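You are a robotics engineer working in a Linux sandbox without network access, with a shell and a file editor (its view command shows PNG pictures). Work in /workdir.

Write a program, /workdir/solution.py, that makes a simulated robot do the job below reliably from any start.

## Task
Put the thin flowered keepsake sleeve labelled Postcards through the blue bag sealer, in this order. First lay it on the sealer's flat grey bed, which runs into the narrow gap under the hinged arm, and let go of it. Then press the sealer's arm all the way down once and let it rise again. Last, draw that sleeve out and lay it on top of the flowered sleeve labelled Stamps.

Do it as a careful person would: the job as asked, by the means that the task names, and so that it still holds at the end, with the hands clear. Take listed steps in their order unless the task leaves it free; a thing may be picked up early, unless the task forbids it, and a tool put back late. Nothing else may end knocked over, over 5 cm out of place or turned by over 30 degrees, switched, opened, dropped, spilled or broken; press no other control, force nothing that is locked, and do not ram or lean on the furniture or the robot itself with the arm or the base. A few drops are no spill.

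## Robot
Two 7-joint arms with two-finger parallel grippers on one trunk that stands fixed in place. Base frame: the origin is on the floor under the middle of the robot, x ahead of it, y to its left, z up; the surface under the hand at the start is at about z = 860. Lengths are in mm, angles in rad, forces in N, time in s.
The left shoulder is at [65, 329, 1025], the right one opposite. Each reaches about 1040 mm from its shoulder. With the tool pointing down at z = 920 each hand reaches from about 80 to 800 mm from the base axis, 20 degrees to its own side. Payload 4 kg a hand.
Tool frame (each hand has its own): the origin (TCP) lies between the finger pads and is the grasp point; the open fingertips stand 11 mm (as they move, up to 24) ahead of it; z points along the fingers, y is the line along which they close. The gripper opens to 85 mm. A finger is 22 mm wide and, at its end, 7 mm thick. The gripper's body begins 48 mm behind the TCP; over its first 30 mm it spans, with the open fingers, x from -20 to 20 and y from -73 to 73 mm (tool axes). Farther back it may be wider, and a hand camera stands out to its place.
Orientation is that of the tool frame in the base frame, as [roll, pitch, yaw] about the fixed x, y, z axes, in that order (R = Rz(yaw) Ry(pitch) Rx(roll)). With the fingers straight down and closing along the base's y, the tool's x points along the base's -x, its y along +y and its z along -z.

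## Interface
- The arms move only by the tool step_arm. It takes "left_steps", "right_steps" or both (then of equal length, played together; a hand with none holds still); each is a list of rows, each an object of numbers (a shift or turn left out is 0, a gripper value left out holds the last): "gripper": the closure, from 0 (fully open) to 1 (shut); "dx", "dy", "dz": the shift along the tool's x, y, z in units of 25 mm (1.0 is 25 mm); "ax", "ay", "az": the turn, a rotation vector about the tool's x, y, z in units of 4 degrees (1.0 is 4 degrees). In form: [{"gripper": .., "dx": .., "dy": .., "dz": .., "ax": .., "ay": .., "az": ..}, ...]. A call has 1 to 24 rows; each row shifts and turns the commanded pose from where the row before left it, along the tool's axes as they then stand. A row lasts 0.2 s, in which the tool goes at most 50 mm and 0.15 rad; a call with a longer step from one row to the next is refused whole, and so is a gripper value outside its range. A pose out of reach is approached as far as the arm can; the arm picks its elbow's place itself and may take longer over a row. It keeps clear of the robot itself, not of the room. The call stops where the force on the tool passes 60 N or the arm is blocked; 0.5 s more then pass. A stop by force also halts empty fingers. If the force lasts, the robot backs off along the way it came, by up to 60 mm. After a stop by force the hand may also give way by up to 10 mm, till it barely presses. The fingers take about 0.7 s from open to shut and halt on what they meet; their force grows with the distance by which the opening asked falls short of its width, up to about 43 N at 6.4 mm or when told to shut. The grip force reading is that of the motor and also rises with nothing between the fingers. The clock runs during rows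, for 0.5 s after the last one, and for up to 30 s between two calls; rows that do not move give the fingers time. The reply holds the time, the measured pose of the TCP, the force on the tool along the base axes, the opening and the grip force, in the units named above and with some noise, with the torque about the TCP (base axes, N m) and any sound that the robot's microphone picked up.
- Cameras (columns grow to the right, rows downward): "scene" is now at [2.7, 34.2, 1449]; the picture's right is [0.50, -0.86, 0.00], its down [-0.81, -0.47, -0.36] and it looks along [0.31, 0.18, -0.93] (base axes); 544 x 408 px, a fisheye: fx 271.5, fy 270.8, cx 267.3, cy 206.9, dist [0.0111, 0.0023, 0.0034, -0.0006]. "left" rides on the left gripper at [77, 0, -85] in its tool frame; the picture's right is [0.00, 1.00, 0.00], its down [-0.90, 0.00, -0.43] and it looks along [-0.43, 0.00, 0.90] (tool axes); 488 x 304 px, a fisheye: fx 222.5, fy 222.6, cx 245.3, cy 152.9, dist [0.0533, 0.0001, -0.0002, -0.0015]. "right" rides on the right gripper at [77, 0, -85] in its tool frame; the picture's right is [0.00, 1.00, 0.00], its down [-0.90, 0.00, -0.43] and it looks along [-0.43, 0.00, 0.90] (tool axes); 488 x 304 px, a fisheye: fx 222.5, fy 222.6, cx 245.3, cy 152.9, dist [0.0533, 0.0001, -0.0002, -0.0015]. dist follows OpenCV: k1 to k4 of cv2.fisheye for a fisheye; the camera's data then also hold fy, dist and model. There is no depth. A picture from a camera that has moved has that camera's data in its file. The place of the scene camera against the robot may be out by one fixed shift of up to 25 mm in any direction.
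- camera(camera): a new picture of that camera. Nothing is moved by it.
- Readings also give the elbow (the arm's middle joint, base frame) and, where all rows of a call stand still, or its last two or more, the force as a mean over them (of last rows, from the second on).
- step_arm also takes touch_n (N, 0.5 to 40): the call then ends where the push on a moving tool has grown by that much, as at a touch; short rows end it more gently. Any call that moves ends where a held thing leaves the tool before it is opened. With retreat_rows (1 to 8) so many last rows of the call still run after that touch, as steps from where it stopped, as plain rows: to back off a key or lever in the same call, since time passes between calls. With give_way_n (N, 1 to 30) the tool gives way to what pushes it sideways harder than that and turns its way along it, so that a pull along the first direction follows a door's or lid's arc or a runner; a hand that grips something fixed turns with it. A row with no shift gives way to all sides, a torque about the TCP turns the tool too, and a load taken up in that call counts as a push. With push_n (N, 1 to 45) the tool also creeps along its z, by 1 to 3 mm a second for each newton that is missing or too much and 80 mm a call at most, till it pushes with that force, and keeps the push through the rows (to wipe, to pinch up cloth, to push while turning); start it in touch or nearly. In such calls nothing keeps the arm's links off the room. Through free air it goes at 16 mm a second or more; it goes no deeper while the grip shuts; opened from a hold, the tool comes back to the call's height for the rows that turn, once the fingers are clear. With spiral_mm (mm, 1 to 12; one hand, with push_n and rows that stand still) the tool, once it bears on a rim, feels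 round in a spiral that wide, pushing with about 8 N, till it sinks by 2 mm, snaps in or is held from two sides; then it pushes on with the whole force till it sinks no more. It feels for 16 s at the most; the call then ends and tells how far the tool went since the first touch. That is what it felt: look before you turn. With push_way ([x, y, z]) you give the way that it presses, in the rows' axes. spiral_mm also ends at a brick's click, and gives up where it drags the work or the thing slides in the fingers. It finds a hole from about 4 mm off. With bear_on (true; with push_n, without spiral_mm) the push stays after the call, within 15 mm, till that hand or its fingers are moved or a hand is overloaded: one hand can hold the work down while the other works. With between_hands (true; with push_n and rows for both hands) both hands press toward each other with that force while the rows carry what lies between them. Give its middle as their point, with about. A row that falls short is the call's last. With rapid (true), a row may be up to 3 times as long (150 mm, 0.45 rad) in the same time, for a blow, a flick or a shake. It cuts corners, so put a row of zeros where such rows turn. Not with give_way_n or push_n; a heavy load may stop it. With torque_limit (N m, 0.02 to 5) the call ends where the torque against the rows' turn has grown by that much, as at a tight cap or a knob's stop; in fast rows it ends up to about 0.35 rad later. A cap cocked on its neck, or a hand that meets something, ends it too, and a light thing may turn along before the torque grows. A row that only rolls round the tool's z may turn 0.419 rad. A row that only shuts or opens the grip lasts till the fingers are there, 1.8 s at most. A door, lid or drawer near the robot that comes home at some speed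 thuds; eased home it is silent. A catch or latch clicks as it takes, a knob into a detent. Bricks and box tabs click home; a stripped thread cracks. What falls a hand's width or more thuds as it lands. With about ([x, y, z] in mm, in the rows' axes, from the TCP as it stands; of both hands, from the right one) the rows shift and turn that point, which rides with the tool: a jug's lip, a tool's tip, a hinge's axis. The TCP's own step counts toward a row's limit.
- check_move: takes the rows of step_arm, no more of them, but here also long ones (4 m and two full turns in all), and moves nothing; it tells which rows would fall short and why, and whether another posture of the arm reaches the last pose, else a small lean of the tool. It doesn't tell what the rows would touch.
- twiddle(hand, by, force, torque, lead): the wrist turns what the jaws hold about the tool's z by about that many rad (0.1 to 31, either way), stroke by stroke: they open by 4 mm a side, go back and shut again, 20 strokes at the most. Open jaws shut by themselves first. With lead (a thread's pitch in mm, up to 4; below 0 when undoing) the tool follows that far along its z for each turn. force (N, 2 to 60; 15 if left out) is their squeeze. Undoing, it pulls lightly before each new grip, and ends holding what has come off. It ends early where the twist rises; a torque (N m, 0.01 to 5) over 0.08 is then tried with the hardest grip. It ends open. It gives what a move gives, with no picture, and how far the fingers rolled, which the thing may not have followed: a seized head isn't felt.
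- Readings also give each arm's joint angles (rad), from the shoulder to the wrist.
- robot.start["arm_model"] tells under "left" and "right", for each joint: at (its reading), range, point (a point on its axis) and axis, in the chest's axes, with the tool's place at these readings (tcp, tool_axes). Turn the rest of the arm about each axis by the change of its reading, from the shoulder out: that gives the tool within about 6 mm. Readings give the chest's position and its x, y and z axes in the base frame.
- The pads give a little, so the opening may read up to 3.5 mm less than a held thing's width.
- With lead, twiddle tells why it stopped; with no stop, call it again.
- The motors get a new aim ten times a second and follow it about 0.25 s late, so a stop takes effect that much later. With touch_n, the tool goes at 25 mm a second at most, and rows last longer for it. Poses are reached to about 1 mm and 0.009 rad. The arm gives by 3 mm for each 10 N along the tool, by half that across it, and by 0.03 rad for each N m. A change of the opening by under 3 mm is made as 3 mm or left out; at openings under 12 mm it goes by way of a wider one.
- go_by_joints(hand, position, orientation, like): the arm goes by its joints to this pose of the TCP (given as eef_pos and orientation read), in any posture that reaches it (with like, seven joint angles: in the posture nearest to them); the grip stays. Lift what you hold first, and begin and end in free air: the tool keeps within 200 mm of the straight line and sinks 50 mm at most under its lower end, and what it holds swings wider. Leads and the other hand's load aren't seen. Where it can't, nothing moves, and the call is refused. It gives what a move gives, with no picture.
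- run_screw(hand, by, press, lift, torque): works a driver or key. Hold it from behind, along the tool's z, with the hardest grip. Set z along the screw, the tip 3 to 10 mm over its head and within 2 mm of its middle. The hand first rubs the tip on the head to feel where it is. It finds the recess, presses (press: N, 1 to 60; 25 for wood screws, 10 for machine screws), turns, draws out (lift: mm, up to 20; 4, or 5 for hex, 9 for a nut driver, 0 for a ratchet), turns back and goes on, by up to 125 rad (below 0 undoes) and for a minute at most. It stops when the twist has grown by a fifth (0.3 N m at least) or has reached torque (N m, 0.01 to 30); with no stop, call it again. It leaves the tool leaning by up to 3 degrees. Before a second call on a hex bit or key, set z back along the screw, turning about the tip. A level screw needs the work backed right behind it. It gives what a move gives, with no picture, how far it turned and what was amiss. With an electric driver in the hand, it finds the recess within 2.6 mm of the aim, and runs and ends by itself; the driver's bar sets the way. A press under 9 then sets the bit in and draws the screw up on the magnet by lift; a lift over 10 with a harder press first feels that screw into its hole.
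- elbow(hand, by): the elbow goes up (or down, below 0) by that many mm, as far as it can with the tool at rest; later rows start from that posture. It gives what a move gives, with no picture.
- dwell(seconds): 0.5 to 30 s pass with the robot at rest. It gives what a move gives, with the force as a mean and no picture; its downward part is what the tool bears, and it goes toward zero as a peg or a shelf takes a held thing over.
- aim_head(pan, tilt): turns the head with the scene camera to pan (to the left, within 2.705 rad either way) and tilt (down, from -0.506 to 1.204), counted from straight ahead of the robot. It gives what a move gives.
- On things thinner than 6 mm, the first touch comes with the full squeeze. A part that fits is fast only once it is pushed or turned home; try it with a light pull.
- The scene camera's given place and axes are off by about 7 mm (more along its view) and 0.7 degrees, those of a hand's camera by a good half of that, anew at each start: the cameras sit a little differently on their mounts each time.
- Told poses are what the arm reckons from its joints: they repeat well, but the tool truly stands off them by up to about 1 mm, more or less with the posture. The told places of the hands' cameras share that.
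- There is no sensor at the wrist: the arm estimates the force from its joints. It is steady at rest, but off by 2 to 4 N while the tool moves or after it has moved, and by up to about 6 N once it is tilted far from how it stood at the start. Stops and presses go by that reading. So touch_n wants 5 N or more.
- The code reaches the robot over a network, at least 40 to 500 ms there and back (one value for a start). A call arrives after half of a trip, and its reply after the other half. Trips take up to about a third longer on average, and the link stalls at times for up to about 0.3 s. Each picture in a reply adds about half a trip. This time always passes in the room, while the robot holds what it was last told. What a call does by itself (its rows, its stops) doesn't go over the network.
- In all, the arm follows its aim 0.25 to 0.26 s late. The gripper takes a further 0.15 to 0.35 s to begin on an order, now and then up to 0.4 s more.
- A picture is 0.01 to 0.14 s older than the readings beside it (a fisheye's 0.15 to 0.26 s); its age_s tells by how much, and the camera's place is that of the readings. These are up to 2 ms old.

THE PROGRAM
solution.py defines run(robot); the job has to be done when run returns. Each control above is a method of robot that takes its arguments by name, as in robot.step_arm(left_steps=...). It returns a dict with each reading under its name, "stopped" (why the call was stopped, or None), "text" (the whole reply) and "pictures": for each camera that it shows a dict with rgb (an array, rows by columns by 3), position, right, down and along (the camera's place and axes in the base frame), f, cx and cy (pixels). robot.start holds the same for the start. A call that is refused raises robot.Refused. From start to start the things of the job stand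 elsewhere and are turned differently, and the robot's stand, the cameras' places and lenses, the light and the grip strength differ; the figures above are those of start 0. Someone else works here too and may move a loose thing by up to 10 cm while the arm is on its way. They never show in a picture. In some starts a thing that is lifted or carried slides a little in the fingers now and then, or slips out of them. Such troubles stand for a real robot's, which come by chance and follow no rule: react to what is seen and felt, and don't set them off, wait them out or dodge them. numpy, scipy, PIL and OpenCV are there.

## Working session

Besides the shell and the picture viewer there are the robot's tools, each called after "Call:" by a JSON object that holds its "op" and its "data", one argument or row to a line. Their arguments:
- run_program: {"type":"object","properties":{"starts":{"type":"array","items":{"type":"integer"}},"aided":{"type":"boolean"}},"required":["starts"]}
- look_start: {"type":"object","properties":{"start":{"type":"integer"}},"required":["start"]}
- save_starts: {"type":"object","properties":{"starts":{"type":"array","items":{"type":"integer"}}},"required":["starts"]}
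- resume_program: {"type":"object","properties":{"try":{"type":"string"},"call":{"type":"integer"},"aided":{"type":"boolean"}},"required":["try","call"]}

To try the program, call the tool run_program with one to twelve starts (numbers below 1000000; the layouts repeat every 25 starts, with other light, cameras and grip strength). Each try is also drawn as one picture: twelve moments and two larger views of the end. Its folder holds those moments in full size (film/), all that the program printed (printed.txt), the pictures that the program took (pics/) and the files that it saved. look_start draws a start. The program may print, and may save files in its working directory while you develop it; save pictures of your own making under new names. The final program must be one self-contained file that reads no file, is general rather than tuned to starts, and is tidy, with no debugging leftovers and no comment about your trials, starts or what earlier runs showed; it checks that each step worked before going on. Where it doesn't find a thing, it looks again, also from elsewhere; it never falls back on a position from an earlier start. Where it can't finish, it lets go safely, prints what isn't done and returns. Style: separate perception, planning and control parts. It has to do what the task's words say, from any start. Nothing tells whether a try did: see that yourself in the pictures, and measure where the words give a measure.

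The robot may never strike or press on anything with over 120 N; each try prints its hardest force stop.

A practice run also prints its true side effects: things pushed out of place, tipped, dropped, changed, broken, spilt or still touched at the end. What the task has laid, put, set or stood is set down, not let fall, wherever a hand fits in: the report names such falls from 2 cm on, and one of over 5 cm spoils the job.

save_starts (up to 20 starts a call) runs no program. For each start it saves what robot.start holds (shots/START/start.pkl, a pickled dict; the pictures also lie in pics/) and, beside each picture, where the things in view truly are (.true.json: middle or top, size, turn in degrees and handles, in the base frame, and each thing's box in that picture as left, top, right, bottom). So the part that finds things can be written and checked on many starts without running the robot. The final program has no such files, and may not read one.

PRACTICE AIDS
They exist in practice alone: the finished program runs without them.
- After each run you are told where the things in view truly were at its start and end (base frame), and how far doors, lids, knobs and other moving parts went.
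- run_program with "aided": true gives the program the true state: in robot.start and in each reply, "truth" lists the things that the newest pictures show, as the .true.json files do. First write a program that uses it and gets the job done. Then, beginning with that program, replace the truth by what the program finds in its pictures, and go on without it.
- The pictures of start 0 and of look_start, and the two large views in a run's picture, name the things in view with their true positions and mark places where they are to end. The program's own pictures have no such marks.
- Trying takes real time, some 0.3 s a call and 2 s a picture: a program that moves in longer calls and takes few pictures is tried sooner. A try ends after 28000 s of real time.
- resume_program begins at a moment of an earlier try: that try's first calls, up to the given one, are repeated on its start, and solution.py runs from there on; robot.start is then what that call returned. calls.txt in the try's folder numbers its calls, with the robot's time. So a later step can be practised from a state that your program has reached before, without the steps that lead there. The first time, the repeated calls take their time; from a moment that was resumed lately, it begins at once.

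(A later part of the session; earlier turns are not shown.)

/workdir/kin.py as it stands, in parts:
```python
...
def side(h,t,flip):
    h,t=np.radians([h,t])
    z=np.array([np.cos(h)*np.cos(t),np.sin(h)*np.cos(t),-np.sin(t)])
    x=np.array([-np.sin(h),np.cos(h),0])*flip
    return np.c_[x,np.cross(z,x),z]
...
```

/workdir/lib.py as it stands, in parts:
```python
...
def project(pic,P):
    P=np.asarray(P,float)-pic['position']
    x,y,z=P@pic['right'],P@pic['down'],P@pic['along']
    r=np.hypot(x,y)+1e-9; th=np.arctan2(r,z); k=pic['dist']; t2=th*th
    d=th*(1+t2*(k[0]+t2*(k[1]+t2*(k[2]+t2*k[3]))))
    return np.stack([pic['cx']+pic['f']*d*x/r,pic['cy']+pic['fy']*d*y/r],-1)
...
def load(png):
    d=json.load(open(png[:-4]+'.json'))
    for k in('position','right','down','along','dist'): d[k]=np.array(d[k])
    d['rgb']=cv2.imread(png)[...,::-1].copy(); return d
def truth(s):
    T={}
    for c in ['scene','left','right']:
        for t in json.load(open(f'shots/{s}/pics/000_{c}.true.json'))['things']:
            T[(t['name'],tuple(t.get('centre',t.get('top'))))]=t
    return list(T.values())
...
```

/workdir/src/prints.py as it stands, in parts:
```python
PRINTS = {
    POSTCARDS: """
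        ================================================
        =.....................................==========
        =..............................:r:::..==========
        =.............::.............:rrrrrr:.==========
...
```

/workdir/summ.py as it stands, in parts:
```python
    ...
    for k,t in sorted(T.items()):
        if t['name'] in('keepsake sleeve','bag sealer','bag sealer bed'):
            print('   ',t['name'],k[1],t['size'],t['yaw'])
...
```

```bash
cd /workdir; cat > src/a_head.py <<'E'
"""Seal the Postcards sleeve in the bag sealer and lay it on the Stamps sleeve.

The sleeve is too thin to pick off a flat top. A shut fingertip therefore slides
it until it overhangs an edge, and a nearly level hand pinches it by its faces.

Parts: known shapes, geometry, perception, planning, control, and the job.
Lengths are in mm, forces in N and angles in rad, in the base frame.
"""
from dataclasses import dataclass, replace

import cv2
import numpy as np
from scipy.spatial.transform import Rotation

DEG = np.pi / 180
UP = np.array([0.0, 0.0, 1.0])

# ---------------------------------------------------------------------------
# Known shapes
# ---------------------------------------------------------------------------

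DESK_Z = 860.0
BED_Z = DESK_Z + 50.0

# Sleeve frame: origin in its middle, x toward the open end.
POSTCARDS, STAMPS = "Postcards", "Stamps"
SLEEVE_HALF = np.array([95.0, 65.0])
SLEEVE_THICK = 3.0

# Sealer frame: origin on the sealing strip, level with the middle of the bed,
# x from the bed toward the arm. Boxes are (x0, x1, y0, y1, height over the desk).
BED = (-200, -45, -125, 125, 50)
BODY = (-45, 45, -175, 145, 50)
DIAL = (-65, -45, -165, -135, 38)
HINGE = (-28, 28, -178, -135, 88)
ARM = ((-18, 18, -135, -60, 118), (-18, 18, -60, 30, 143), (-24, 24, 30, 150, 182))
PIVOT = np.array([0.0, -155.0, DESK_Z + 75.0])
HANDLE = np.array([0.0, 263.0, 20.0])  # top of the handle from the pivot, arm down
ARM_SWING = 16 * DEG
SEATED = np.array([-75.0, 0.0])  # sleeve's middle when its open end lies across the strip

# Gripper, along the tool's z from the TCP.
TIP = 24.0
FINGER_HALF_WIDTH = 11.0
FULL_OPENING = 85.0

# What is printed on the sleeves, in cells of about 4 mm; the label is on the left.
INKS = {
    ".": (189, 176, 145), "r": (152, 86, 74), "b": (101, 110, 128), "o": (182, 146, 82),
    ":": (150, 134, 109), "#": (112, 96, 80), "=": (168, 168, 162),
}
E
cat > src/c_geometry.py <<'E'


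# ---------------------------------------------------------------------------
# Geometry
# ---------------------------------------------------------------------------

def wrap(angle):
    return (angle + np.pi) % (2 * np.pi) - np.pi


def unit(angle):
    return np.stack([np.cos(angle), np.sin(angle)], -1)


def turned(points, angle):
    """Plane points turned about the origin; both arguments broadcast."""
    points = np.asarray(points, float)
    x, y, cos, sin = points[..., 0], points[..., 1], np.cos(angle), np.sin(angle)
    return np.stack([cos * x - sin * y, sin * x + cos * y], -1)


def at_height(xy, z):
    xy = np.asarray(xy, float)
    return np.concatenate([xy, np.broadcast_to(z, xy.shape[:-1])[..., None]], -1)


def grid(xs, ys):
    return np.stack(np.meshgrid(xs, ys, indexing="ij"), -1).astype(float)


def length(vectors):
    return np.linalg.norm(vectors, axis=-1)


def outside(points, box):
    """Signed distance of plane points from a rectangle (x0, x1, y0, y1, ...)."""
    beyond = np.maximum(np.array(box[0:4:2]) - points, points - np.array(box[1:4:2]))
    return length(np.maximum(beyond, 0)) + np.minimum(beyond.max(-1), 0)


SLEEVE_BOX = (-SLEEVE_HALF[0], SLEEVE_HALF[0], -SLEEVE_HALF[1], SLEEVE_HALF[1])
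SLEEVE_POINTS = grid(np.linspace(-1, 1, 11), np.linspace(-1, 1, 8)).reshape(-1, 2) * SLEEVE_HALF


@dataclass(frozen=True)
class Flat:
    """Place of a flat thing: middle of its top face, heading, and that face's normal."""
    xy: np.ndarray
    yaw: float
    z: float = DESK_Z
    normal: tuple = (0.0, 0.0, 1.0)

    @property
    def tilt(self):
        return np.arccos(min(self.normal[2], 1.0))

    @property
    def axes(self):
        along = at_height(unit(self.yaw), -unit(self.yaw) @ self.normal[:2] / self.normal[2])
        along /= length(along)
        return np.column_stack([along, np.cross(self.normal, along), self.normal])

    def to_base(self, points):
        return turned(points, self.yaw) + self.xy

    def to_local(self, points):
        return turned(points - self.xy, -self.yaw)

    def near(self, other, distance, angle):
        return length(self.xy - other.xy) < distance and abs(wrap(self.yaw - other.yaw)) < angle


def tool_axes(heading, tilt, side=1):
    """Tool pointing along a heading and down by tilt, its fingers one above the other.

    side is 1 with the hand camera left of the heading and -1 with it on the right.
    """
    heading, tilt = np.broadcast_arrays(heading, tilt)
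    z = at_height(unit(heading) * np.cos(tilt)[..., None], -np.sin(tilt))
    x = at_height(side * unit(heading + np.pi / 2), 0.0)
    return np.stack([x, np.cross(z, x), z], -1)


def pointing_down(yaw=0.0):
    """Tool straight down; at yaw 0 the hand camera is on the robot's side."""
    return tool_axes(yaw + np.pi / 2, np.pi / 2)


def interpolate(poses, step, turn):
    """Poses (position, axes) after the first, along a polyline, in bounded steps."""
    result = []
    for (p0, r0), (p1, r1) in zip(poses, poses[1:]):
        twist = Rotation.from_matrix(r0.T @ r1).as_rotvec()
        count = int(np.ceil(max(length(p1 - p0) / step, length(twist) / turn, 1)))
        shares = np.arange(1, count + 1)[:, None] / count
        result += zip(p0 + shares * (p1 - p0), r0 @ Rotation.from_rotvec(shares * twist).as_matrix())
    return result
E
cat > src/d_perception.py <<'E'


# ---------------------------------------------------------------------------
# Perception
# ---------------------------------------------------------------------------

CELL = 4.0


def colour_features(rgb):
    """Log brightness, redness and yellowness: light and colour cast only add constants."""
    mix = np.array([[0.1, 0.3, 0.1], [1.2, -1.2, 0.0], [0.0, 1.0, -1.0]], np.float32)
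    return np.log(np.asarray(rgb, np.float32) + 4) @ mix.T


def blur(image, cells):
    return cv2.GaussianBlur(np.asarray(image, np.float32), (0, 0), cells)


class View:
    """A fisheye picture that can be read at points of the base frame."""

    def __init__(self, picture, shift=0.0):
        self.picture = picture
        self.position = np.asarray(picture["position"], float) + shift
        self.axes = np.column_stack([picture["right"], picture["down"], picture["along"]])
        self.rgb = blur(picture["rgb"], 0.7)

    def pixels(self, points):
        picture = self.picture
        local = (points - self.position) @ self.axes
        radius = length(local[..., :2]) + 1e-9
        angle = np.arctan2(radius, local[..., 2])
        bent = angle * np.polyval([*picture["dist"][::-1], 1.0], np.minimum(angle, 1.4) ** 2)
        scale = (bent / radius)[..., None] * [picture["f"], picture["fy"]]
        return (local[..., :2] * scale + [picture["cx"], picture["cy"]]).astype(np.float32)

    def colours(self, points):
        """Colours at a grid of points; black where the picture doesn't reach."""
        return cv2.remap(self.rgb, self.pixels(points), None, cv2.INTER_LINEAR)

    def on_plane(self, point, z):
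        """Where the line of sight through a point meets a level plane."""
        sight = point - self.position
        return (self.position + sight * (z - self.position[2]) / sight[2])[:2]


class Pattern:
    """The look of a flat face, which can be searched for and fitted in views."""

    WINDOW = 3.0  # cells over which looks are compared

    def __init__(self, points, rgb):
        self.points = at_height(points, 0.0)
        self.rgb = np.asarray(rgb, np.float32)
        self.reach = length(points).max()

    def find(self, view, heights, centre, radius, tries=2):
        """Best fit (place, score) with its middle near centre, at about one of the heights."""
        guesses = sorted((guess for z in heights for guess in self._guesses(view, z, centre, radius, tries)),
                         key=lambda guess: -guess[0])
        return max((self.fit(view, place) for _, place in guesses[:tries + 1]), key=lambda fit: fit[1])

    def _guesses(self, view, z, centre, radius, count):
        """Peaks of the colour correlation over shifts and turns in a level plane."""
        cell = self.reach / 18
        span = np.arange(-20, 21) * cell
        steps = np.arange(-int(radius / cell) - 20, int(radius / cell) + 21) * cell
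        places = grid(steps, steps) + centre
        rgb = view.colours(at_height(places, z))
        image = self._detail(colour_features(rgb)[..., 1:], rgb.max(-1) > 12, 0.6, 12 / cell)
        image = np.tanh(image / 0.15)
        model = colour_features(self.rgb)[..., 1:]
        model = np.tanh(self._detail(model, np.ones(model.shape[:2], bool), 0.6 * cell / CELL, 12 / CELL) / 0.15)
        first, last = self.points[0, 0, :2], self.points[-1, -1, :2]
        yaws = np.arange(0, 360, 7.5) * DEG
        scores = []
        for yaw in yaws:
            cells = (turned(grid(span, span), -yaw) - first) / (last - first) * (np.array(model.shape[:2]) - 1)
            kernel = cv2.remap(model, cells[..., ::-1].astype(np.float32), None, cv2.INTER_LINEAR)
            scores.append(cv2.matchTemplate(image, kernel, cv2.TM_CCORR) / (kernel ** 2).sum())
        best, best_yaw, places = np.max(scores, 0), yaws[np.argmax(scores, 0)], places[20:-20, 20:-20]
        for _ in range(count):
            peak = np.unravel_index(best.argmax(), best.shape)
            yield best[peak], Flat(places[peak], best_yaw[peak], z)
            best = np.where(length(places - places[peak]) < 30, -1.0, best)

    @staticmethod
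    def _detail(features, seen, fine, coarse):
        """Band-passed features; what wasn't seen counts for nothing."""
        weight = seen.astype(np.float32)

        def mean(cells):
            return blur(features * weight[..., None], cells) / (blur(weight, cells)[..., None] + 1e-4)
        return (mean(fine) - mean(coarse)) * weight[..., None]

    def _compare(self, view, middle, axes, fine):
        """Details of picture and model, and their local gain and correlation."""
        rgb = view.colours(self.points @ axes.T + middle)
        seen = rgb.max(-1) > 12
        image = self._detail(colour_features(rgb), seen, fine, self.WINDOW + fine)
        model = self._detail(colour_features(self.rgb), seen, fine, self.WINDOW + fine)
        both, of_image, of_model = (blur((a * b).sum(-1), self.WINDOW)
                                    for a, b in ((image, model), (image, image), (model, model)))
        return image, model, both / (of_model + 1e-5), both / np.sqrt(of_image * of_model + 1e-8)

    def fit(self, view, guess, level=False):
        """Refine a place in all six freedoms, or in its plane alone.

        Returns the place and a score, the share of the face that was recognised.
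        Hidden parts correlate badly and so drop out of the fit.
        """
        middle, axes = at_height(guess.xy, guess.z), guess.axes
        for index, fine in enumerate([2.0] * 6 + [1.2] * 8 + [0.7] * 8):
            image, model, gain, match = self._compare(view, middle, axes, fine)
            error = image - np.clip(gain, 0.4, 1.6)[..., None] * model
            weight = np.clip(match, 0.02, 1) ** 4 / (1 + (error ** 2).sum(-1) / 0.08 ** 2)
            sight = self.points - (view.position - middle) @ axes
            slope = np.stack(np.gradient(image, CELL, axis=(0, 1)), -1)
            freedoms = [0, 1, 5] if level or index < 3 else [0, 1, 2, 3, 4, 5]
            columns = []
            for shift, twist in np.eye(6).reshape(6, 2, 3)[freedoms]:
                motion = shift + np.cross(twist / self.reach, self.points)
                apparent = motion[..., :2] - motion[..., 2:] * sight[..., :2] / sight[..., 2:]
                columns.append((slope * apparent[:, :, None]).sum(-1).ravel())
            jacobian = np.column_stack(columns)
            weighted = jacobian.T * np.repeat(weight.ravel(), 3)
            change = np.zeros(6)
            change[freedoms] = -np.linalg.solve(weighted @ jacobian + 1e-5 * np.eye(len(freedoms)),
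                                                weighted @ error.ravel())
            change *= min(1.3, 8 / (np.abs(change).max() + 1e-9))
            middle = middle + axes @ change[:3]
            axes = axes @ Rotation.from_rotvec(change[3:] / self.reach).as_matrix()
        _, _, gain, match = self._compare(view, middle, axes, 0.7)
        whole = self._detail(colour_features(self.rgb), np.ones(match.shape, bool), 0.7, self.WINDOW + 0.7)
        contrast = (whole ** 2).sum(-1)
        score = contrast[(match > 0.8) & (gain > 0.3)].sum() / contrast.sum()
        return Flat(middle[:2], np.arctan2(axes[1, 0], axes[0, 0]), middle[2], tuple(axes[:, 2])), score


def sleeve_pattern(label):
    rgb = np.array([[INKS[mark] for mark in row] for row in PRINTS[label].split()])[::-1].swapaxes(0, 1)
    xs, ys = (((np.arange(count) + 0.5) / count * 2 - 1) * half for count, half in zip(rgb.shape, SLEEVE_HALF))
    return Pattern(grid(xs, ys), rgb)


def sealer_pattern():
    """The sealer's level top with the wood beside it, about the sealer's origin."""
    points = grid(np.arange(-222, 30, CELL), np.arange(-154, 166, CELL))
    wood, blue, grey = (135, 100, 68), (71, 83, 98), (111, 107, 103)
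    rgb = np.full(points.shape[:2] + (3,), wood, float)
    for box, colour in ((BED, grey), (BODY, blue), ((-6, 6, -125, 135), (107, 82, 57))):
        share = np.clip(0.5 - outside(points, box) / CELL, 0, 1)[..., None]
        rgb += share * (colour - rgb)
    return Pattern(points, rgb)


def find_desk_edge(view, centre, hidden):
    """The desk's front edge near centre, as a frame whose x points into the desk, or None.

    It is the line along which wood colour most steadily sets in; hidden lists
    sleeves that may lie across it.
    """
    xs, ys = np.arange(-170, 170, 1.0), np.arange(-260, 261, 8.0)
    best = (0.0, None)
    for yaw in np.arange(-12, 12.1, 0.5) * DEG:
        frame = Flat(centre, yaw)
        points = frame.to_base(grid(xs, ys))
        rgb = view.colours(at_height(points, DESK_Z))
        warmth = rgb[..., 0] * 1.0 - rgb[..., 2] * 0.5
        usable = rgb.max(-1) > 12
        for sleeve in hidden:
            usable &= outside(sleeve.to_local(points), SLEEVE_BOX) > 8
        usable = usable[4:] & usable[:-4]
        rise = np.where(usable, np.clip((warmth[4:] - warmth[:-4]) / np.percentile(warmth, 75), -0.5, 0.5), 0)
        strength = rise.sum(1) / np.maximum(usable.sum(1), 25)
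        if strength.max() > best[0]:
            best = (strength.max(), Flat(frame.to_base([xs[strength.argmax() + 2], 0.0]), yaw))
    return best[1] if best[0] > 0.15 else None
E
cat > build.sh <<'E'
cat src/a_head.py src/prints.py src/c_geometry.py src/d_perception.py src/e_planning.py src/f_control.py src/g_job.py > sol.py 2>/dev/null
E
sh build.sh; cat > tp.py <<'E'
import time,sys
from sol import *
import lib
PP={POSTCARDS:sleeve_pattern(POSTCARDS),STAMPS:sleeve_pattern(STAMPS)};SP=sealer_pattern()
def fmt(f,s,xy,yaw,z,v):
    d=v.on_plane(at_height(f.xy,f.z),z)-xy
    return f'{s:.2f} d({d[0]:5.1f},{d[1]:5.1f}) z{f.z-z:5.1f} y{wrap(f.yaw-yaw)/DEG:5.1f} t{f.tilt/DEG:4.1f}'
t0=time.time()
for s in range(25):
    T=lib.truth(s);S=sorted([t for t in T if t['name']=='keepsake sleeve'],key=lambda t:-t['centre'][1])
    bed=np.array([t for t in T if t['name']=='bag sealer bed'][0]['top'][:2])+[70,0]
    for c in sys.argv[1:]:
        v=View(lib.load(f'shots/{s}/pics/000_{c}.png'));o=[]
        for n,t in zip(PP,S):
            f,sc=PP[n].find(v,[863],np.array([380,0.]),450);o.append(fmt(f,sc,t['centre'][:2],(t['yaw']+90)*DEG,863,v))
        f,sc=SP.find(v,[910],np.array([450,0.]),450);o.append(fmt(f,sc,bed,0,910,v))
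        e=find_desk_edge(v,np.array(S[0]['centre'][:2]),[Flat(np.array(S[0]['centre'][:2]),(S[0]['yaw']+90)*DEG)])
        print(s,c[0],' | '.join(o),None if e is None else (round(e.xy[0]-bed[0]+310),round(e.yaw/DEG,1)))
print(time.time()-t0)
E
python3 tp.py scene; python3 tp.py left
```

```text
0 s 0.98 d(-17.0, -2.2) z -2.8 y -0.6 t 0.8 | 0.98 d(-20.1,  4.0) z -4.7 y -0.4 t 0.4 | 0.83 d(-22.8, -4.9) z -7.5 y -0.7 t 0.3 (-18, np.float64(0.0))
1 s 0.98 d( -2.1, 20.0) z  0.1 y  0.1 t 1.3 | 0.97 d( -1.4, 24.7) z -0.7 y  0.4 t 0.9 | 0.81 d( -7.6, 19.3) z-10.8 y -0.1 t 0.7 (-6, np.float64(1.0))
2 s 0.99 d( -8.1,-15.0) z -0.4 y -0.6 t 1.0 | 0.96 d(-11.8,-12.6) z  1.2 y -0.2 t 1.0 | 0.80 d( -8.9,-18.7) z -3.0 y -1.0 t 1.2 (-11, np.float64(-0.5))
3 s 1.00 d( 10.3,  0.3) z 16.4 y -0.2 t 0.9 | 0.97 d( 13.8, -5.2) z 14.9 y -0.5 t 0.5 | 0.78 d( 15.6, -0.5) z 11.2 y -0.5 t 0.9 (3, np.float64(0.0))
4 s 0.98 d( 10.7, 14.4) z  3.2 y -0.3 t 0.5 | 0.97 d(  5.8, 19.1) z  3.1 y -0.6 t 1.0 | 0.76 d( 10.1, 10.9) z  0.6 y -1.1 t 0.9 (4, np.float64(-0.5))
5 s 0.98 d(-19.4,  6.4) z -2.3 y  0.3 t 1.6 | 0.96 d(-21.2, 13.8) z -1.4 y  0.5 t 0.7 | 0.77 d(-24.8,  5.3) z-10.5 y -0.1 t 0.7 (-22, np.float64(0.5))
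6 s 0.98 d(-22.2,  8.0) z-13.6 y  0.0 t 0.7 | 0.96 d(-29.0, 18.6) z-11.1 y  0.3 t 1.0 | 0.83 d(-32.4,  5.4) z-17.8 y -0.5 t 0.8 (-24, np.float64(1.0))
7 s 0.99 d(-13.8, 15.3) z-11.0 y -0.0 t 1.1 | 0.97 d(-13.1, 25.2) z -9.9 y  0.4 t 0.5 | 0.81 d(-21.5, 13.3) z-15.0 y -0.5 t 1.1 (-13, np.float64(0.5))
8 s 0.98 d(  9.8,-10.3) z -2.3 y -0.1 t 1.0 | 0.96 d(  9.1, -5.8) z  1.3 y  0.0 t 0.7 | 0.78 d(  6.6,-12.0) z -6.8 y -0.5 t 1.1 (8, np.float64(0.0))
9 s 0.99 d( -6.0,-23.2) z -3.4 y  0.2 t 1.6 | 0.98 d( -5.6,-18.7) z -1.8 y  0.8 t 0.2 | 0.83 d(-13.0,-25.5) z-10.0 y -0.5 t 1.0 (-8, np.float64(0.0))
10 s 0.99 d( -1.8, 24.5) z  3.3 y  0.1 t 1.2 | 0.97 d(  3.1, 27.2) z  5.6 y  1.1 t 1.0 | 0.81 d(  0.0, 25.4) z  5.5 y -0.2 t 1.5 (-9, np.float64(0.5))
11 s 0.98 d( -2.3, 23.7) z 16.2 y -0.3 t 0.6 | 0.97 d( -1.1, 18.0) z 15.5 y  0.3 t 1.3 | 0.82 d(  3.0, 21.8) z 11.9 y -0.7 t 0.7 (-3, np.float64(0.0))
12 s 0.97 d(  4.1, 20.7) z -7.5 y -0.5 t 1.0 | 0.99 d(  0.1, 26.9) z -9.5 y  0.0 t 0.7 | 0.82 d( -3.4, 16.2) z-14.5 y -0.9 t 0.6 (4, np.float64(0.0))
13 s 0.98 d(  5.5,  9.2) z -7.2 y -0.3 t 0.9 | 0.97 d(  3.2, 14.8) z -3.5 y  0.4 t 0.7 | 0.82 d(  0.1,  6.4) z -7.8 y -0.8 t 1.4 (7, np.float64(0.0))
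14 s 0.98 d( -9.0, 18.4) z -8.3 y -0.5 t 0.8 | 0.96 d(-14.8, 27.0) z -8.6 y -0.7 t 0.5 | 0.84 d(-16.3, 15.6) z-14.3 y -0.8 t 0.7 (-9, np.float64(0.0))
15 s 0.98 d(-13.5,-18.2) z  6.1 y  0.4 t 0.1 | 0.95 d( -8.9,-17.5) z  9.5 y  0.4 t 1.1 | 0.74 d(-12.7,-17.7) z  2.7 y -0.2 t 1.2 None
16 s 0.98 d( 17.5,-11.4) z -1.3 y -0.2 t 1.4 | 0.98 d( 17.2, -7.6) z  3.3 y  0.0 t 0.7 | 0.76 d( 14.5,-13.8) z -4.4 y -1.1 t 1.5 (15, np.float64(1.0))
17 s 0.98 d( 12.9, -1.3) z -3.5 y -0.5 t 1.4 | 0.97 d( 11.4,  3.8) z -1.4 y  0.0 t 0.5 | 0.80 d(  8.4, -4.6) z -8.4 y -0.7 t 0.7 (10, np.float64(-1.0))
18 s 0.98 d( 11.0,-10.4) z -2.7 y -0.3 t 0.8 | 0.98 d(  9.5, -5.8) z -6.0 y -0.1 t 0.6 | 0.82 d(  7.0,-13.2) z -7.4 y -0.5 t 0.7 (9, np.float64(-1.0))
19 s 0.98 d( 11.4, -3.0) z  6.1 y  0.0 t 0.5 | 0.97 d(  8.5, -1.0) z  3.2 y -0.4 t 0.2 | 0.80 d(  9.8, -5.5) z  0.7 y -0.8 t 0.7 (7, np.float64(1.0))
20 s 0.99 d(-24.6,  1.3) z-11.7 y -0.7 t 1.0 | 0.96 d(-31.1, 12.4) z-14.5 y -0.0 t 0.3 | 0.79 d(-34.8, -1.8) z-19.7 y -0.9 t 0.5 (-26, np.float64(0.5))
21 s 0.98 d( -2.9,-20.1) z  0.3 y -1.0 t 1.6 | 0.97 d( -6.2,-21.0) z  2.8 y -0.4 t 0.7 | 0.79 d( -5.7,-25.5) z -5.6 y -1.3 t 1.3 (-5, np.float64(-1.5))
22 s 0.99 d( 15.5,-13.9) z -4.4 y -0.9 t 2.1 | 0.98 d( 14.4, -7.8) z  1.4 y  0.2 t 0.2 | 0.73 d( 11.7,-16.2) z  0.3 y -1.9 t 4.1 (14, np.float64(-1.0))
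23 s 0.99 d(-15.6, 12.6) z  6.6 y  0.3 t 1.1 | 0.99 d(-12.4, 12.9) z  7.2 y  0.1 t 0.6 | 0.77 d(-14.8, 13.0) z  2.4 y -0.2 t 1.1 (-19, np.float64(0.5))
24 s 0.97 d( 13.4, -2.8) z -0.4 y -1.0 t 0.6 | 0.96 d(  3.5, -1.6) z -0.4 y -1.2 t 1.0 | 0.82 d( 10.4,-10.2) z -3.9 y -1.8 t 0.9 (14, np.float64(-1.0))
20.308172702789307
0 l 1.00 d(  1.4, -7.3) z  5.2 y -0.8 t 1.3 | 0.99 d( -0.7, -9.0) z  5.6 y -0.7 t 0.3 | 0.74 d(  2.9,-10.5) z  9.0 y -2.0 t 4.2 (1, np.float64(-0.5))
1 l 0.63 d(  4.4, -1.9) z -3.3 y  0.7 t 4.0 | 0.97 d(  4.7,  3.8) z -3.5 y  0.4 t 0.1 | 0.69 d( -0.8, -1.5) z  0.3 y -0.7 t 4.6 (13, np.float64(-1.5))
2 l 0.74 d( -3.0,  2.1) z  1.5 y  0.2 t 2.6 | 0.97 d( -4.0,  6.0) z -1.5 y  0.2 t 0.4 | 0.72 d( -4.1,  0.5) z  3.0 y -1.2 t 3.7 (0, np.float64(0.0))
3 l 0.89 d(  4.7,  3.2) z  2.0 y -0.4 t 2.6 | 0.96 d(  3.8,  3.7) z  3.7 y -0.5 t 0.6 | 0.73 d(  4.1,  2.1) z  1.5 y -0.1 t 1.7 (6, np.float64(0.0))
4 l 0.01 d( 18.6,-486.1) z-35.9 y-48.8 t 6.4 | 0.56 d(  0.6, 15.5) z -6.4 y -0.5 t 0.7 | 0.73 d( -1.0,  1.4) z -7.1 y -1.0 t 1.8 (75, np.float64(-9.5))
5 l 0.05 d(275.7,-278.7) z-36.8 y107.6 t22.8 | 0.95 d( -3.4, -0.6) z  5.4 y -0.6 t 0.2 | 0.69 d( -3.1, -0.0) z -0.0 y -0.4 t 0.4 None
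6 l 0.99 d(  0.3, -1.6) z  7.1 y -0.4 t 4.0 | 0.96 d(  2.8, -9.0) z 12.8 y -0.5 t 0.6 | 0.74 d(  3.8, -5.0) z  9.1 y -1.4 t 3.6 (1, np.float64(-0.5))
7 l 0.81 d( -1.9, -0.6) z  3.9 y -0.4 t 1.8 | 0.99 d( -4.3, -3.7) z  4.6 y -0.4 t 0.2 | 0.70 d( -0.7, -4.3) z  3.0 y -0.4 t 1.8 (0, np.float64(-0.5))
8 l 0.79 d( -3.3, -1.0) z  0.5 y -0.0 t 3.1 | 0.98 d( -5.0, -1.7) z  3.0 y -0.4 t 0.6 | 0.72 d( -5.5, -4.5) z  8.2 y -2.0 t 7.5 (-2, np.float64(-0.5))
9 l 0.96 d( -5.2, -9.0) z  2.7 y  0.5 t 1.5 | 0.98 d( -4.8, -7.7) z  3.3 y  0.6 t 0.5 | 0.77 d( -6.5, -8.6) z  0.4 y -0.5 t 1.9 (-5, np.float64(0.0))
10 l 1.00 d( -1.3, -1.0) z -0.9 y -0.0 t 3.5 | 0.95 d( -1.3,  4.9) z -0.2 y  0.4 t 0.4 | 0.73 d( -3.8, -4.6) z  1.7 y -1.5 t 3.9 (0, np.float64(0.0))
11 l 0.08 d( 60.4,-359.9) z-76.4 y 65.1 t22.9 | 0.93 d( -3.7, -9.5) z 11.4 y -0.4 t 1.0 | 0.71 d( -0.1, -1.9) z 10.5 y -0.6 t 2.8 None
12 l 0.73 d( -5.0, -5.3) z  9.0 y -0.2 t 1.2 | 0.99 d( -3.4,-12.0) z  8.0 y  0.6 t 0.3 | 0.70 d(  0.6, -6.5) z  9.8 y  0.5 t 1.2 (-5, np.float64(0.0))
13 l 0.84 d( -2.0,  1.1) z  3.7 y  0.5 t 3.1 | 0.96 d(  0.6, -0.3) z  7.8 y  0.2 t 0.2 | 0.71 d( -1.6,  0.3) z  5.8 y -0.4 t 3.7 (-1, np.float64(0.5))
14 l 1.00 d(  6.2,  0.9) z-10.1 y -0.3 t 2.4 | 0.96 d( -0.6, 10.1) z-10.7 y -0.6 t 0.7 | 0.70 d( -1.3, -1.9) z -4.0 y -1.9 t 6.1 (9, np.float64(0.0))
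15 l 0.98 d(  2.1,  0.1) z  9.7 y -0.1 t 0.6 | 0.96 d(  4.8, -5.3) z  9.7 y -0.1 t 0.8 | 0.65 d(  6.8, -2.2) z  8.7 y -0.4 t 1.9 (0, np.float64(0.0))
16 l 0.99 d( -1.9,  2.3) z  9.8 y  0.3 t 4.4 | 0.99 d( -1.2, -4.7) z  8.9 y  0.2 t 1.0 | 0.73 d(  3.2,  0.5) z  8.1 y -0.3 t 1.1 (-2, np.float64(0.0))
17 l 0.90 d(  1.4,  2.8) z  0.7 y -0.1 t 3.4 | 0.98 d( -0.4,  4.4) z  1.9 y -0.3 t 0.3 | 0.71 d( -0.0, -0.9) z  6.2 y -1.7 t 5.8 (3, np.float64(0.0))
18 l 0.00 d(327.3,-82.7) z 45.6 y-97.5 t17.5 | 0.25 d( -1.9, -8.4) z  2.5 y  0.4 t 1.2 | 0.62 d( -1.6, -4.2) z  1.0 y -0.4 t 1.4 None
19 l 0.88 d( -1.8, -1.4) z  4.4 y -0.1 t 2.3 | 0.99 d( -2.9, -1.6) z  3.5 y -0.5 t 0.4 | 0.72 d( -2.6, -2.9) z  2.8 y  1.1 t 2.8 (-1, np.float64(0.0))
20 l 1.00 d( -0.5, -5.9) z  4.7 y -0.2 t 3.1 | 0.97 d(  1.2, -6.7) z  5.0 y  0.3 t 0.2 | 0.74 d(  0.5, -6.0) z  2.7 y -0.2 t 1.7 (0, np.float64(0.0))
21 l 0.89 d(  4.2, -5.1) z  0.9 y  0.0 t 2.2 | 0.99 d(  3.1, -5.7) z  3.5 y  0.1 t 0.4 | 0.72 d(  2.1, -7.7) z  2.9 y -1.2 t 4.2 (6, np.float64(0.0))
22 l 0.54 d( -1.8, -7.0) z -1.0 y -0.5 t 6.7 | 0.95 d( -5.2,-15.9) z  8.6 y -0.4 t 1.9 | 0.69 d( -0.8, -9.2) z  4.5 y -0.3 t 0.8 (61, np.float64(3.0))
23 l 0.08 d( 73.2,-290.7) z-39.2 y-82.7 t 2.5 | 0.98 d(  3.1,  5.1) z -4.3 y -0.4 t 0.5 | 0.69 d( -0.8, -0.1) z -3.0 y -0.2 t 0.9 None
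24 l 0.99 d( -7.8,  0.4) z  3.8 y -0.7 t 2.8 | 0.95 d(-10.9, -1.6) z  3.9 y -1.2 t 1.1 | 0.75 d( -6.3, -3.2) z  0.5 y -0.6 t 0.7 (-7, np.float64(-0.5))
19.775449752807617
```

```bash
cd /workdir; ls; cat build.sh; cat src/a_head.py src/c_geometry.py
```

```text
base.py
build.sh
e1.py
keep
kin.py
last.sh
lib.py
mk.py
mk2.py
mont.py
pics
reach.py
runs
shots
sol.py
solution.py
src
start0
summ.py
tp.py
v
cat src/a_head.py src/prints.py src/c_geometry.py src/d_perception.py src/e_planning.py src/f_control.py src/g_job.py > sol.py 2>/dev/null
"""Seal the Postcards sleeve in the bag sealer and lay it on the Stamps sleeve.

The sleeve is too thin to pick off a flat top. A shut fingertip therefore slides
it until it overhangs an edge, and a nearly level hand pinches it by its faces.

Parts: known shapes, geometry, perception, planning, control, and the job.
Lengths are in mm, forces in N and angles in rad, in the base frame.
"""
from dataclasses import dataclass, replace

import cv2
import numpy as np
from scipy.spatial.transform import Rotation

DEG = np.pi / 180
UP = np.array([0.0, 0.0, 1.0])

# ---------------------------------------------------------------------------
# Known shapes
# ---------------------------------------------------------------------------

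DESK_Z = 860.0
BED_Z = DESK_Z + 50.0

# Sleeve frame: origin in its middle, x toward the open end.
POSTCARDS, STAMPS = "Postcards", "Stamps"
SLEEVE_HALF = np.array([95.0, 65.0])
SLEEVE_THICK = 3.0

# Sealer frame: origin on the sealing strip, level with the middle of the bed,
# x from the bed toward the arm. Boxes are (x0, x1, y0, y1, height over the desk).
BED = (-200, -45, -125, 125, 50)
BODY = (-45, 45, -175, 145, 50)
DIAL = (-65, -45, -165, -135, 38)
HINGE = (-28, 28, -178, -135, 88)
ARM = ((-18, 18, -135, -60, 118), (-18, 18, -60, 30, 143), (-24, 24, 30, 150, 182))
PIVOT = np.array([0.0, -155.0, DESK_Z + 75.0])
HANDLE = np.array([0.0, 263.0, 20.0])  # top of the handle from the pivot, arm down
ARM_SWING = 16 * DEG
SEATED = np.array([-75.0, 0.0])  # sleeve's middle when its open end lies across the strip

# Gripper, along the tool's z from the TCP.
TIP = 24.0
FINGER_HALF_WIDTH = 11.0
FULL_OPENING = 85.0

# What is printed on the sleeves, in cells of about 4 mm; the label is on the left.
INKS = {
    ".": (189, 176, 145), "r": (152, 86, 74), "b": (101, 110, 128), "o": (182, 146, 82),
    ":": (150, 134, 109), "#": (112, 96, 80), "=": (168, 168, 162),
}


# ---------------------------------------------------------------------------
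# Geometry
# ---------------------------------------------------------------------------

def wrap(angle):
    return (angle + np.pi) % (2 * np.pi) - np.pi


def unit(angle):
    return np.stack([np.cos(angle), np.sin(angle)], -1)


def turned(points, angle):
    """Plane points turned about the origin; both arguments broadcast."""
    points = np.asarray(points, float)
    x, y, cos, sin = points[..., 0], points[..., 1], np.cos(angle), np.sin(angle)
    return np.stack([cos * x - sin * y, sin * x + cos * y], -1)


def at_height(xy, z):
    xy = np.asarray(xy, float)
    return np.concatenate([xy, np.broadcast_to(z, xy.shape[:-1])[..., None]], -1)


def grid(xs, ys):
    return np.stack(np.meshgrid(xs, ys, indexing="ij"), -1).astype(float)


def length(vectors):
    return np.linalg.norm(vectors, axis=-1)


def outside(points, box):
    """Signed distance of plane points from a rectangle (x0, x1, y0, y1, ...)."""
    beyond = np.maximum(np.array(box[0:4:2]) - points, points - np.array(box[1:4:2]))
    return length(np.maximum(beyond, 0)) + np.minimum(beyond.max(-1), 0)


SLEEVE_BOX = (-SLEEVE_HALF[0], SLEEVE_HALF[0], -SLEEVE_HALF[1], SLEEVE_HALF[1])
SLEEVE_POINTS = grid(np.linspace(-1, 1, 11), np.linspace(-1, 1, 8)).reshape(-1, 2) * SLEEVE_HALF


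@dataclass(frozen=True)
class Flat:
    """Place of a flat thing: middle of its top face, heading, and that face's normal."""
    xy: np.ndarray
    yaw: float
    z: float = DESK_Z
    normal: tuple = (0.0, 0.0, 1.0)

    @property
    def tilt(self):
        return np.arccos(min(self.normal[2], 1.0))

    @property
    def axes(self):
        along = at_height(unit(self.yaw), -unit(self.yaw) @ self.normal[:2] / self.normal[2])
        along /= length(along)
        return np.column_stack([along, np.cross(self.normal, along), self.normal])

    def to_base(self, points):
        return turned(points, self.yaw) + self.xy

    def to_local(self, points):
        return turned(points - self.xy, -self.yaw)

    def near(self, other, distance, angle):
        return length(self.xy - other.xy) < distance and abs(wrap(self.yaw - other.yaw)) < angle


def tool_axes(heading, tilt, side=1):
    """Tool pointing along a heading and down by tilt, its fingers one above the other.

    side is 1 with the hand camera left of the heading and -1 with it on the right.
    """
    heading, tilt = np.broadcast_arrays(heading, tilt)
    z = at_height(unit(heading) * np.cos(tilt)[..., None], -np.sin(tilt))
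    x = at_height(side * unit(heading + np.pi / 2), 0.0)
    return np.stack([x, np.cross(z, x), z], -1)


def pointing_down(yaw=0.0):
    """Tool straight down; at yaw 0 the hand camera is on the robot's side."""
    return tool_axes(yaw + np.pi / 2, np.pi / 2)


def interpolate(poses, step, turn):
    """Poses (position, axes) after the first, along a polyline, in bounded steps."""
    result = []
    for (p0, r0), (p1, r1) in zip(poses, poses[1:]):
        twist = Rotation.from_matrix(r0.T @ r1).as_rotvec()
        count = int(np.ceil(max(length(p1 - p0) / step, length(twist) / turn, 1)))
        shares = np.arange(1, count + 1)[:, None] / count
        result += zip(p0 + shares * (p1 - p0), r0 @ Rotation.from_rotvec(shares * twist).as_matrix())
    return result
```

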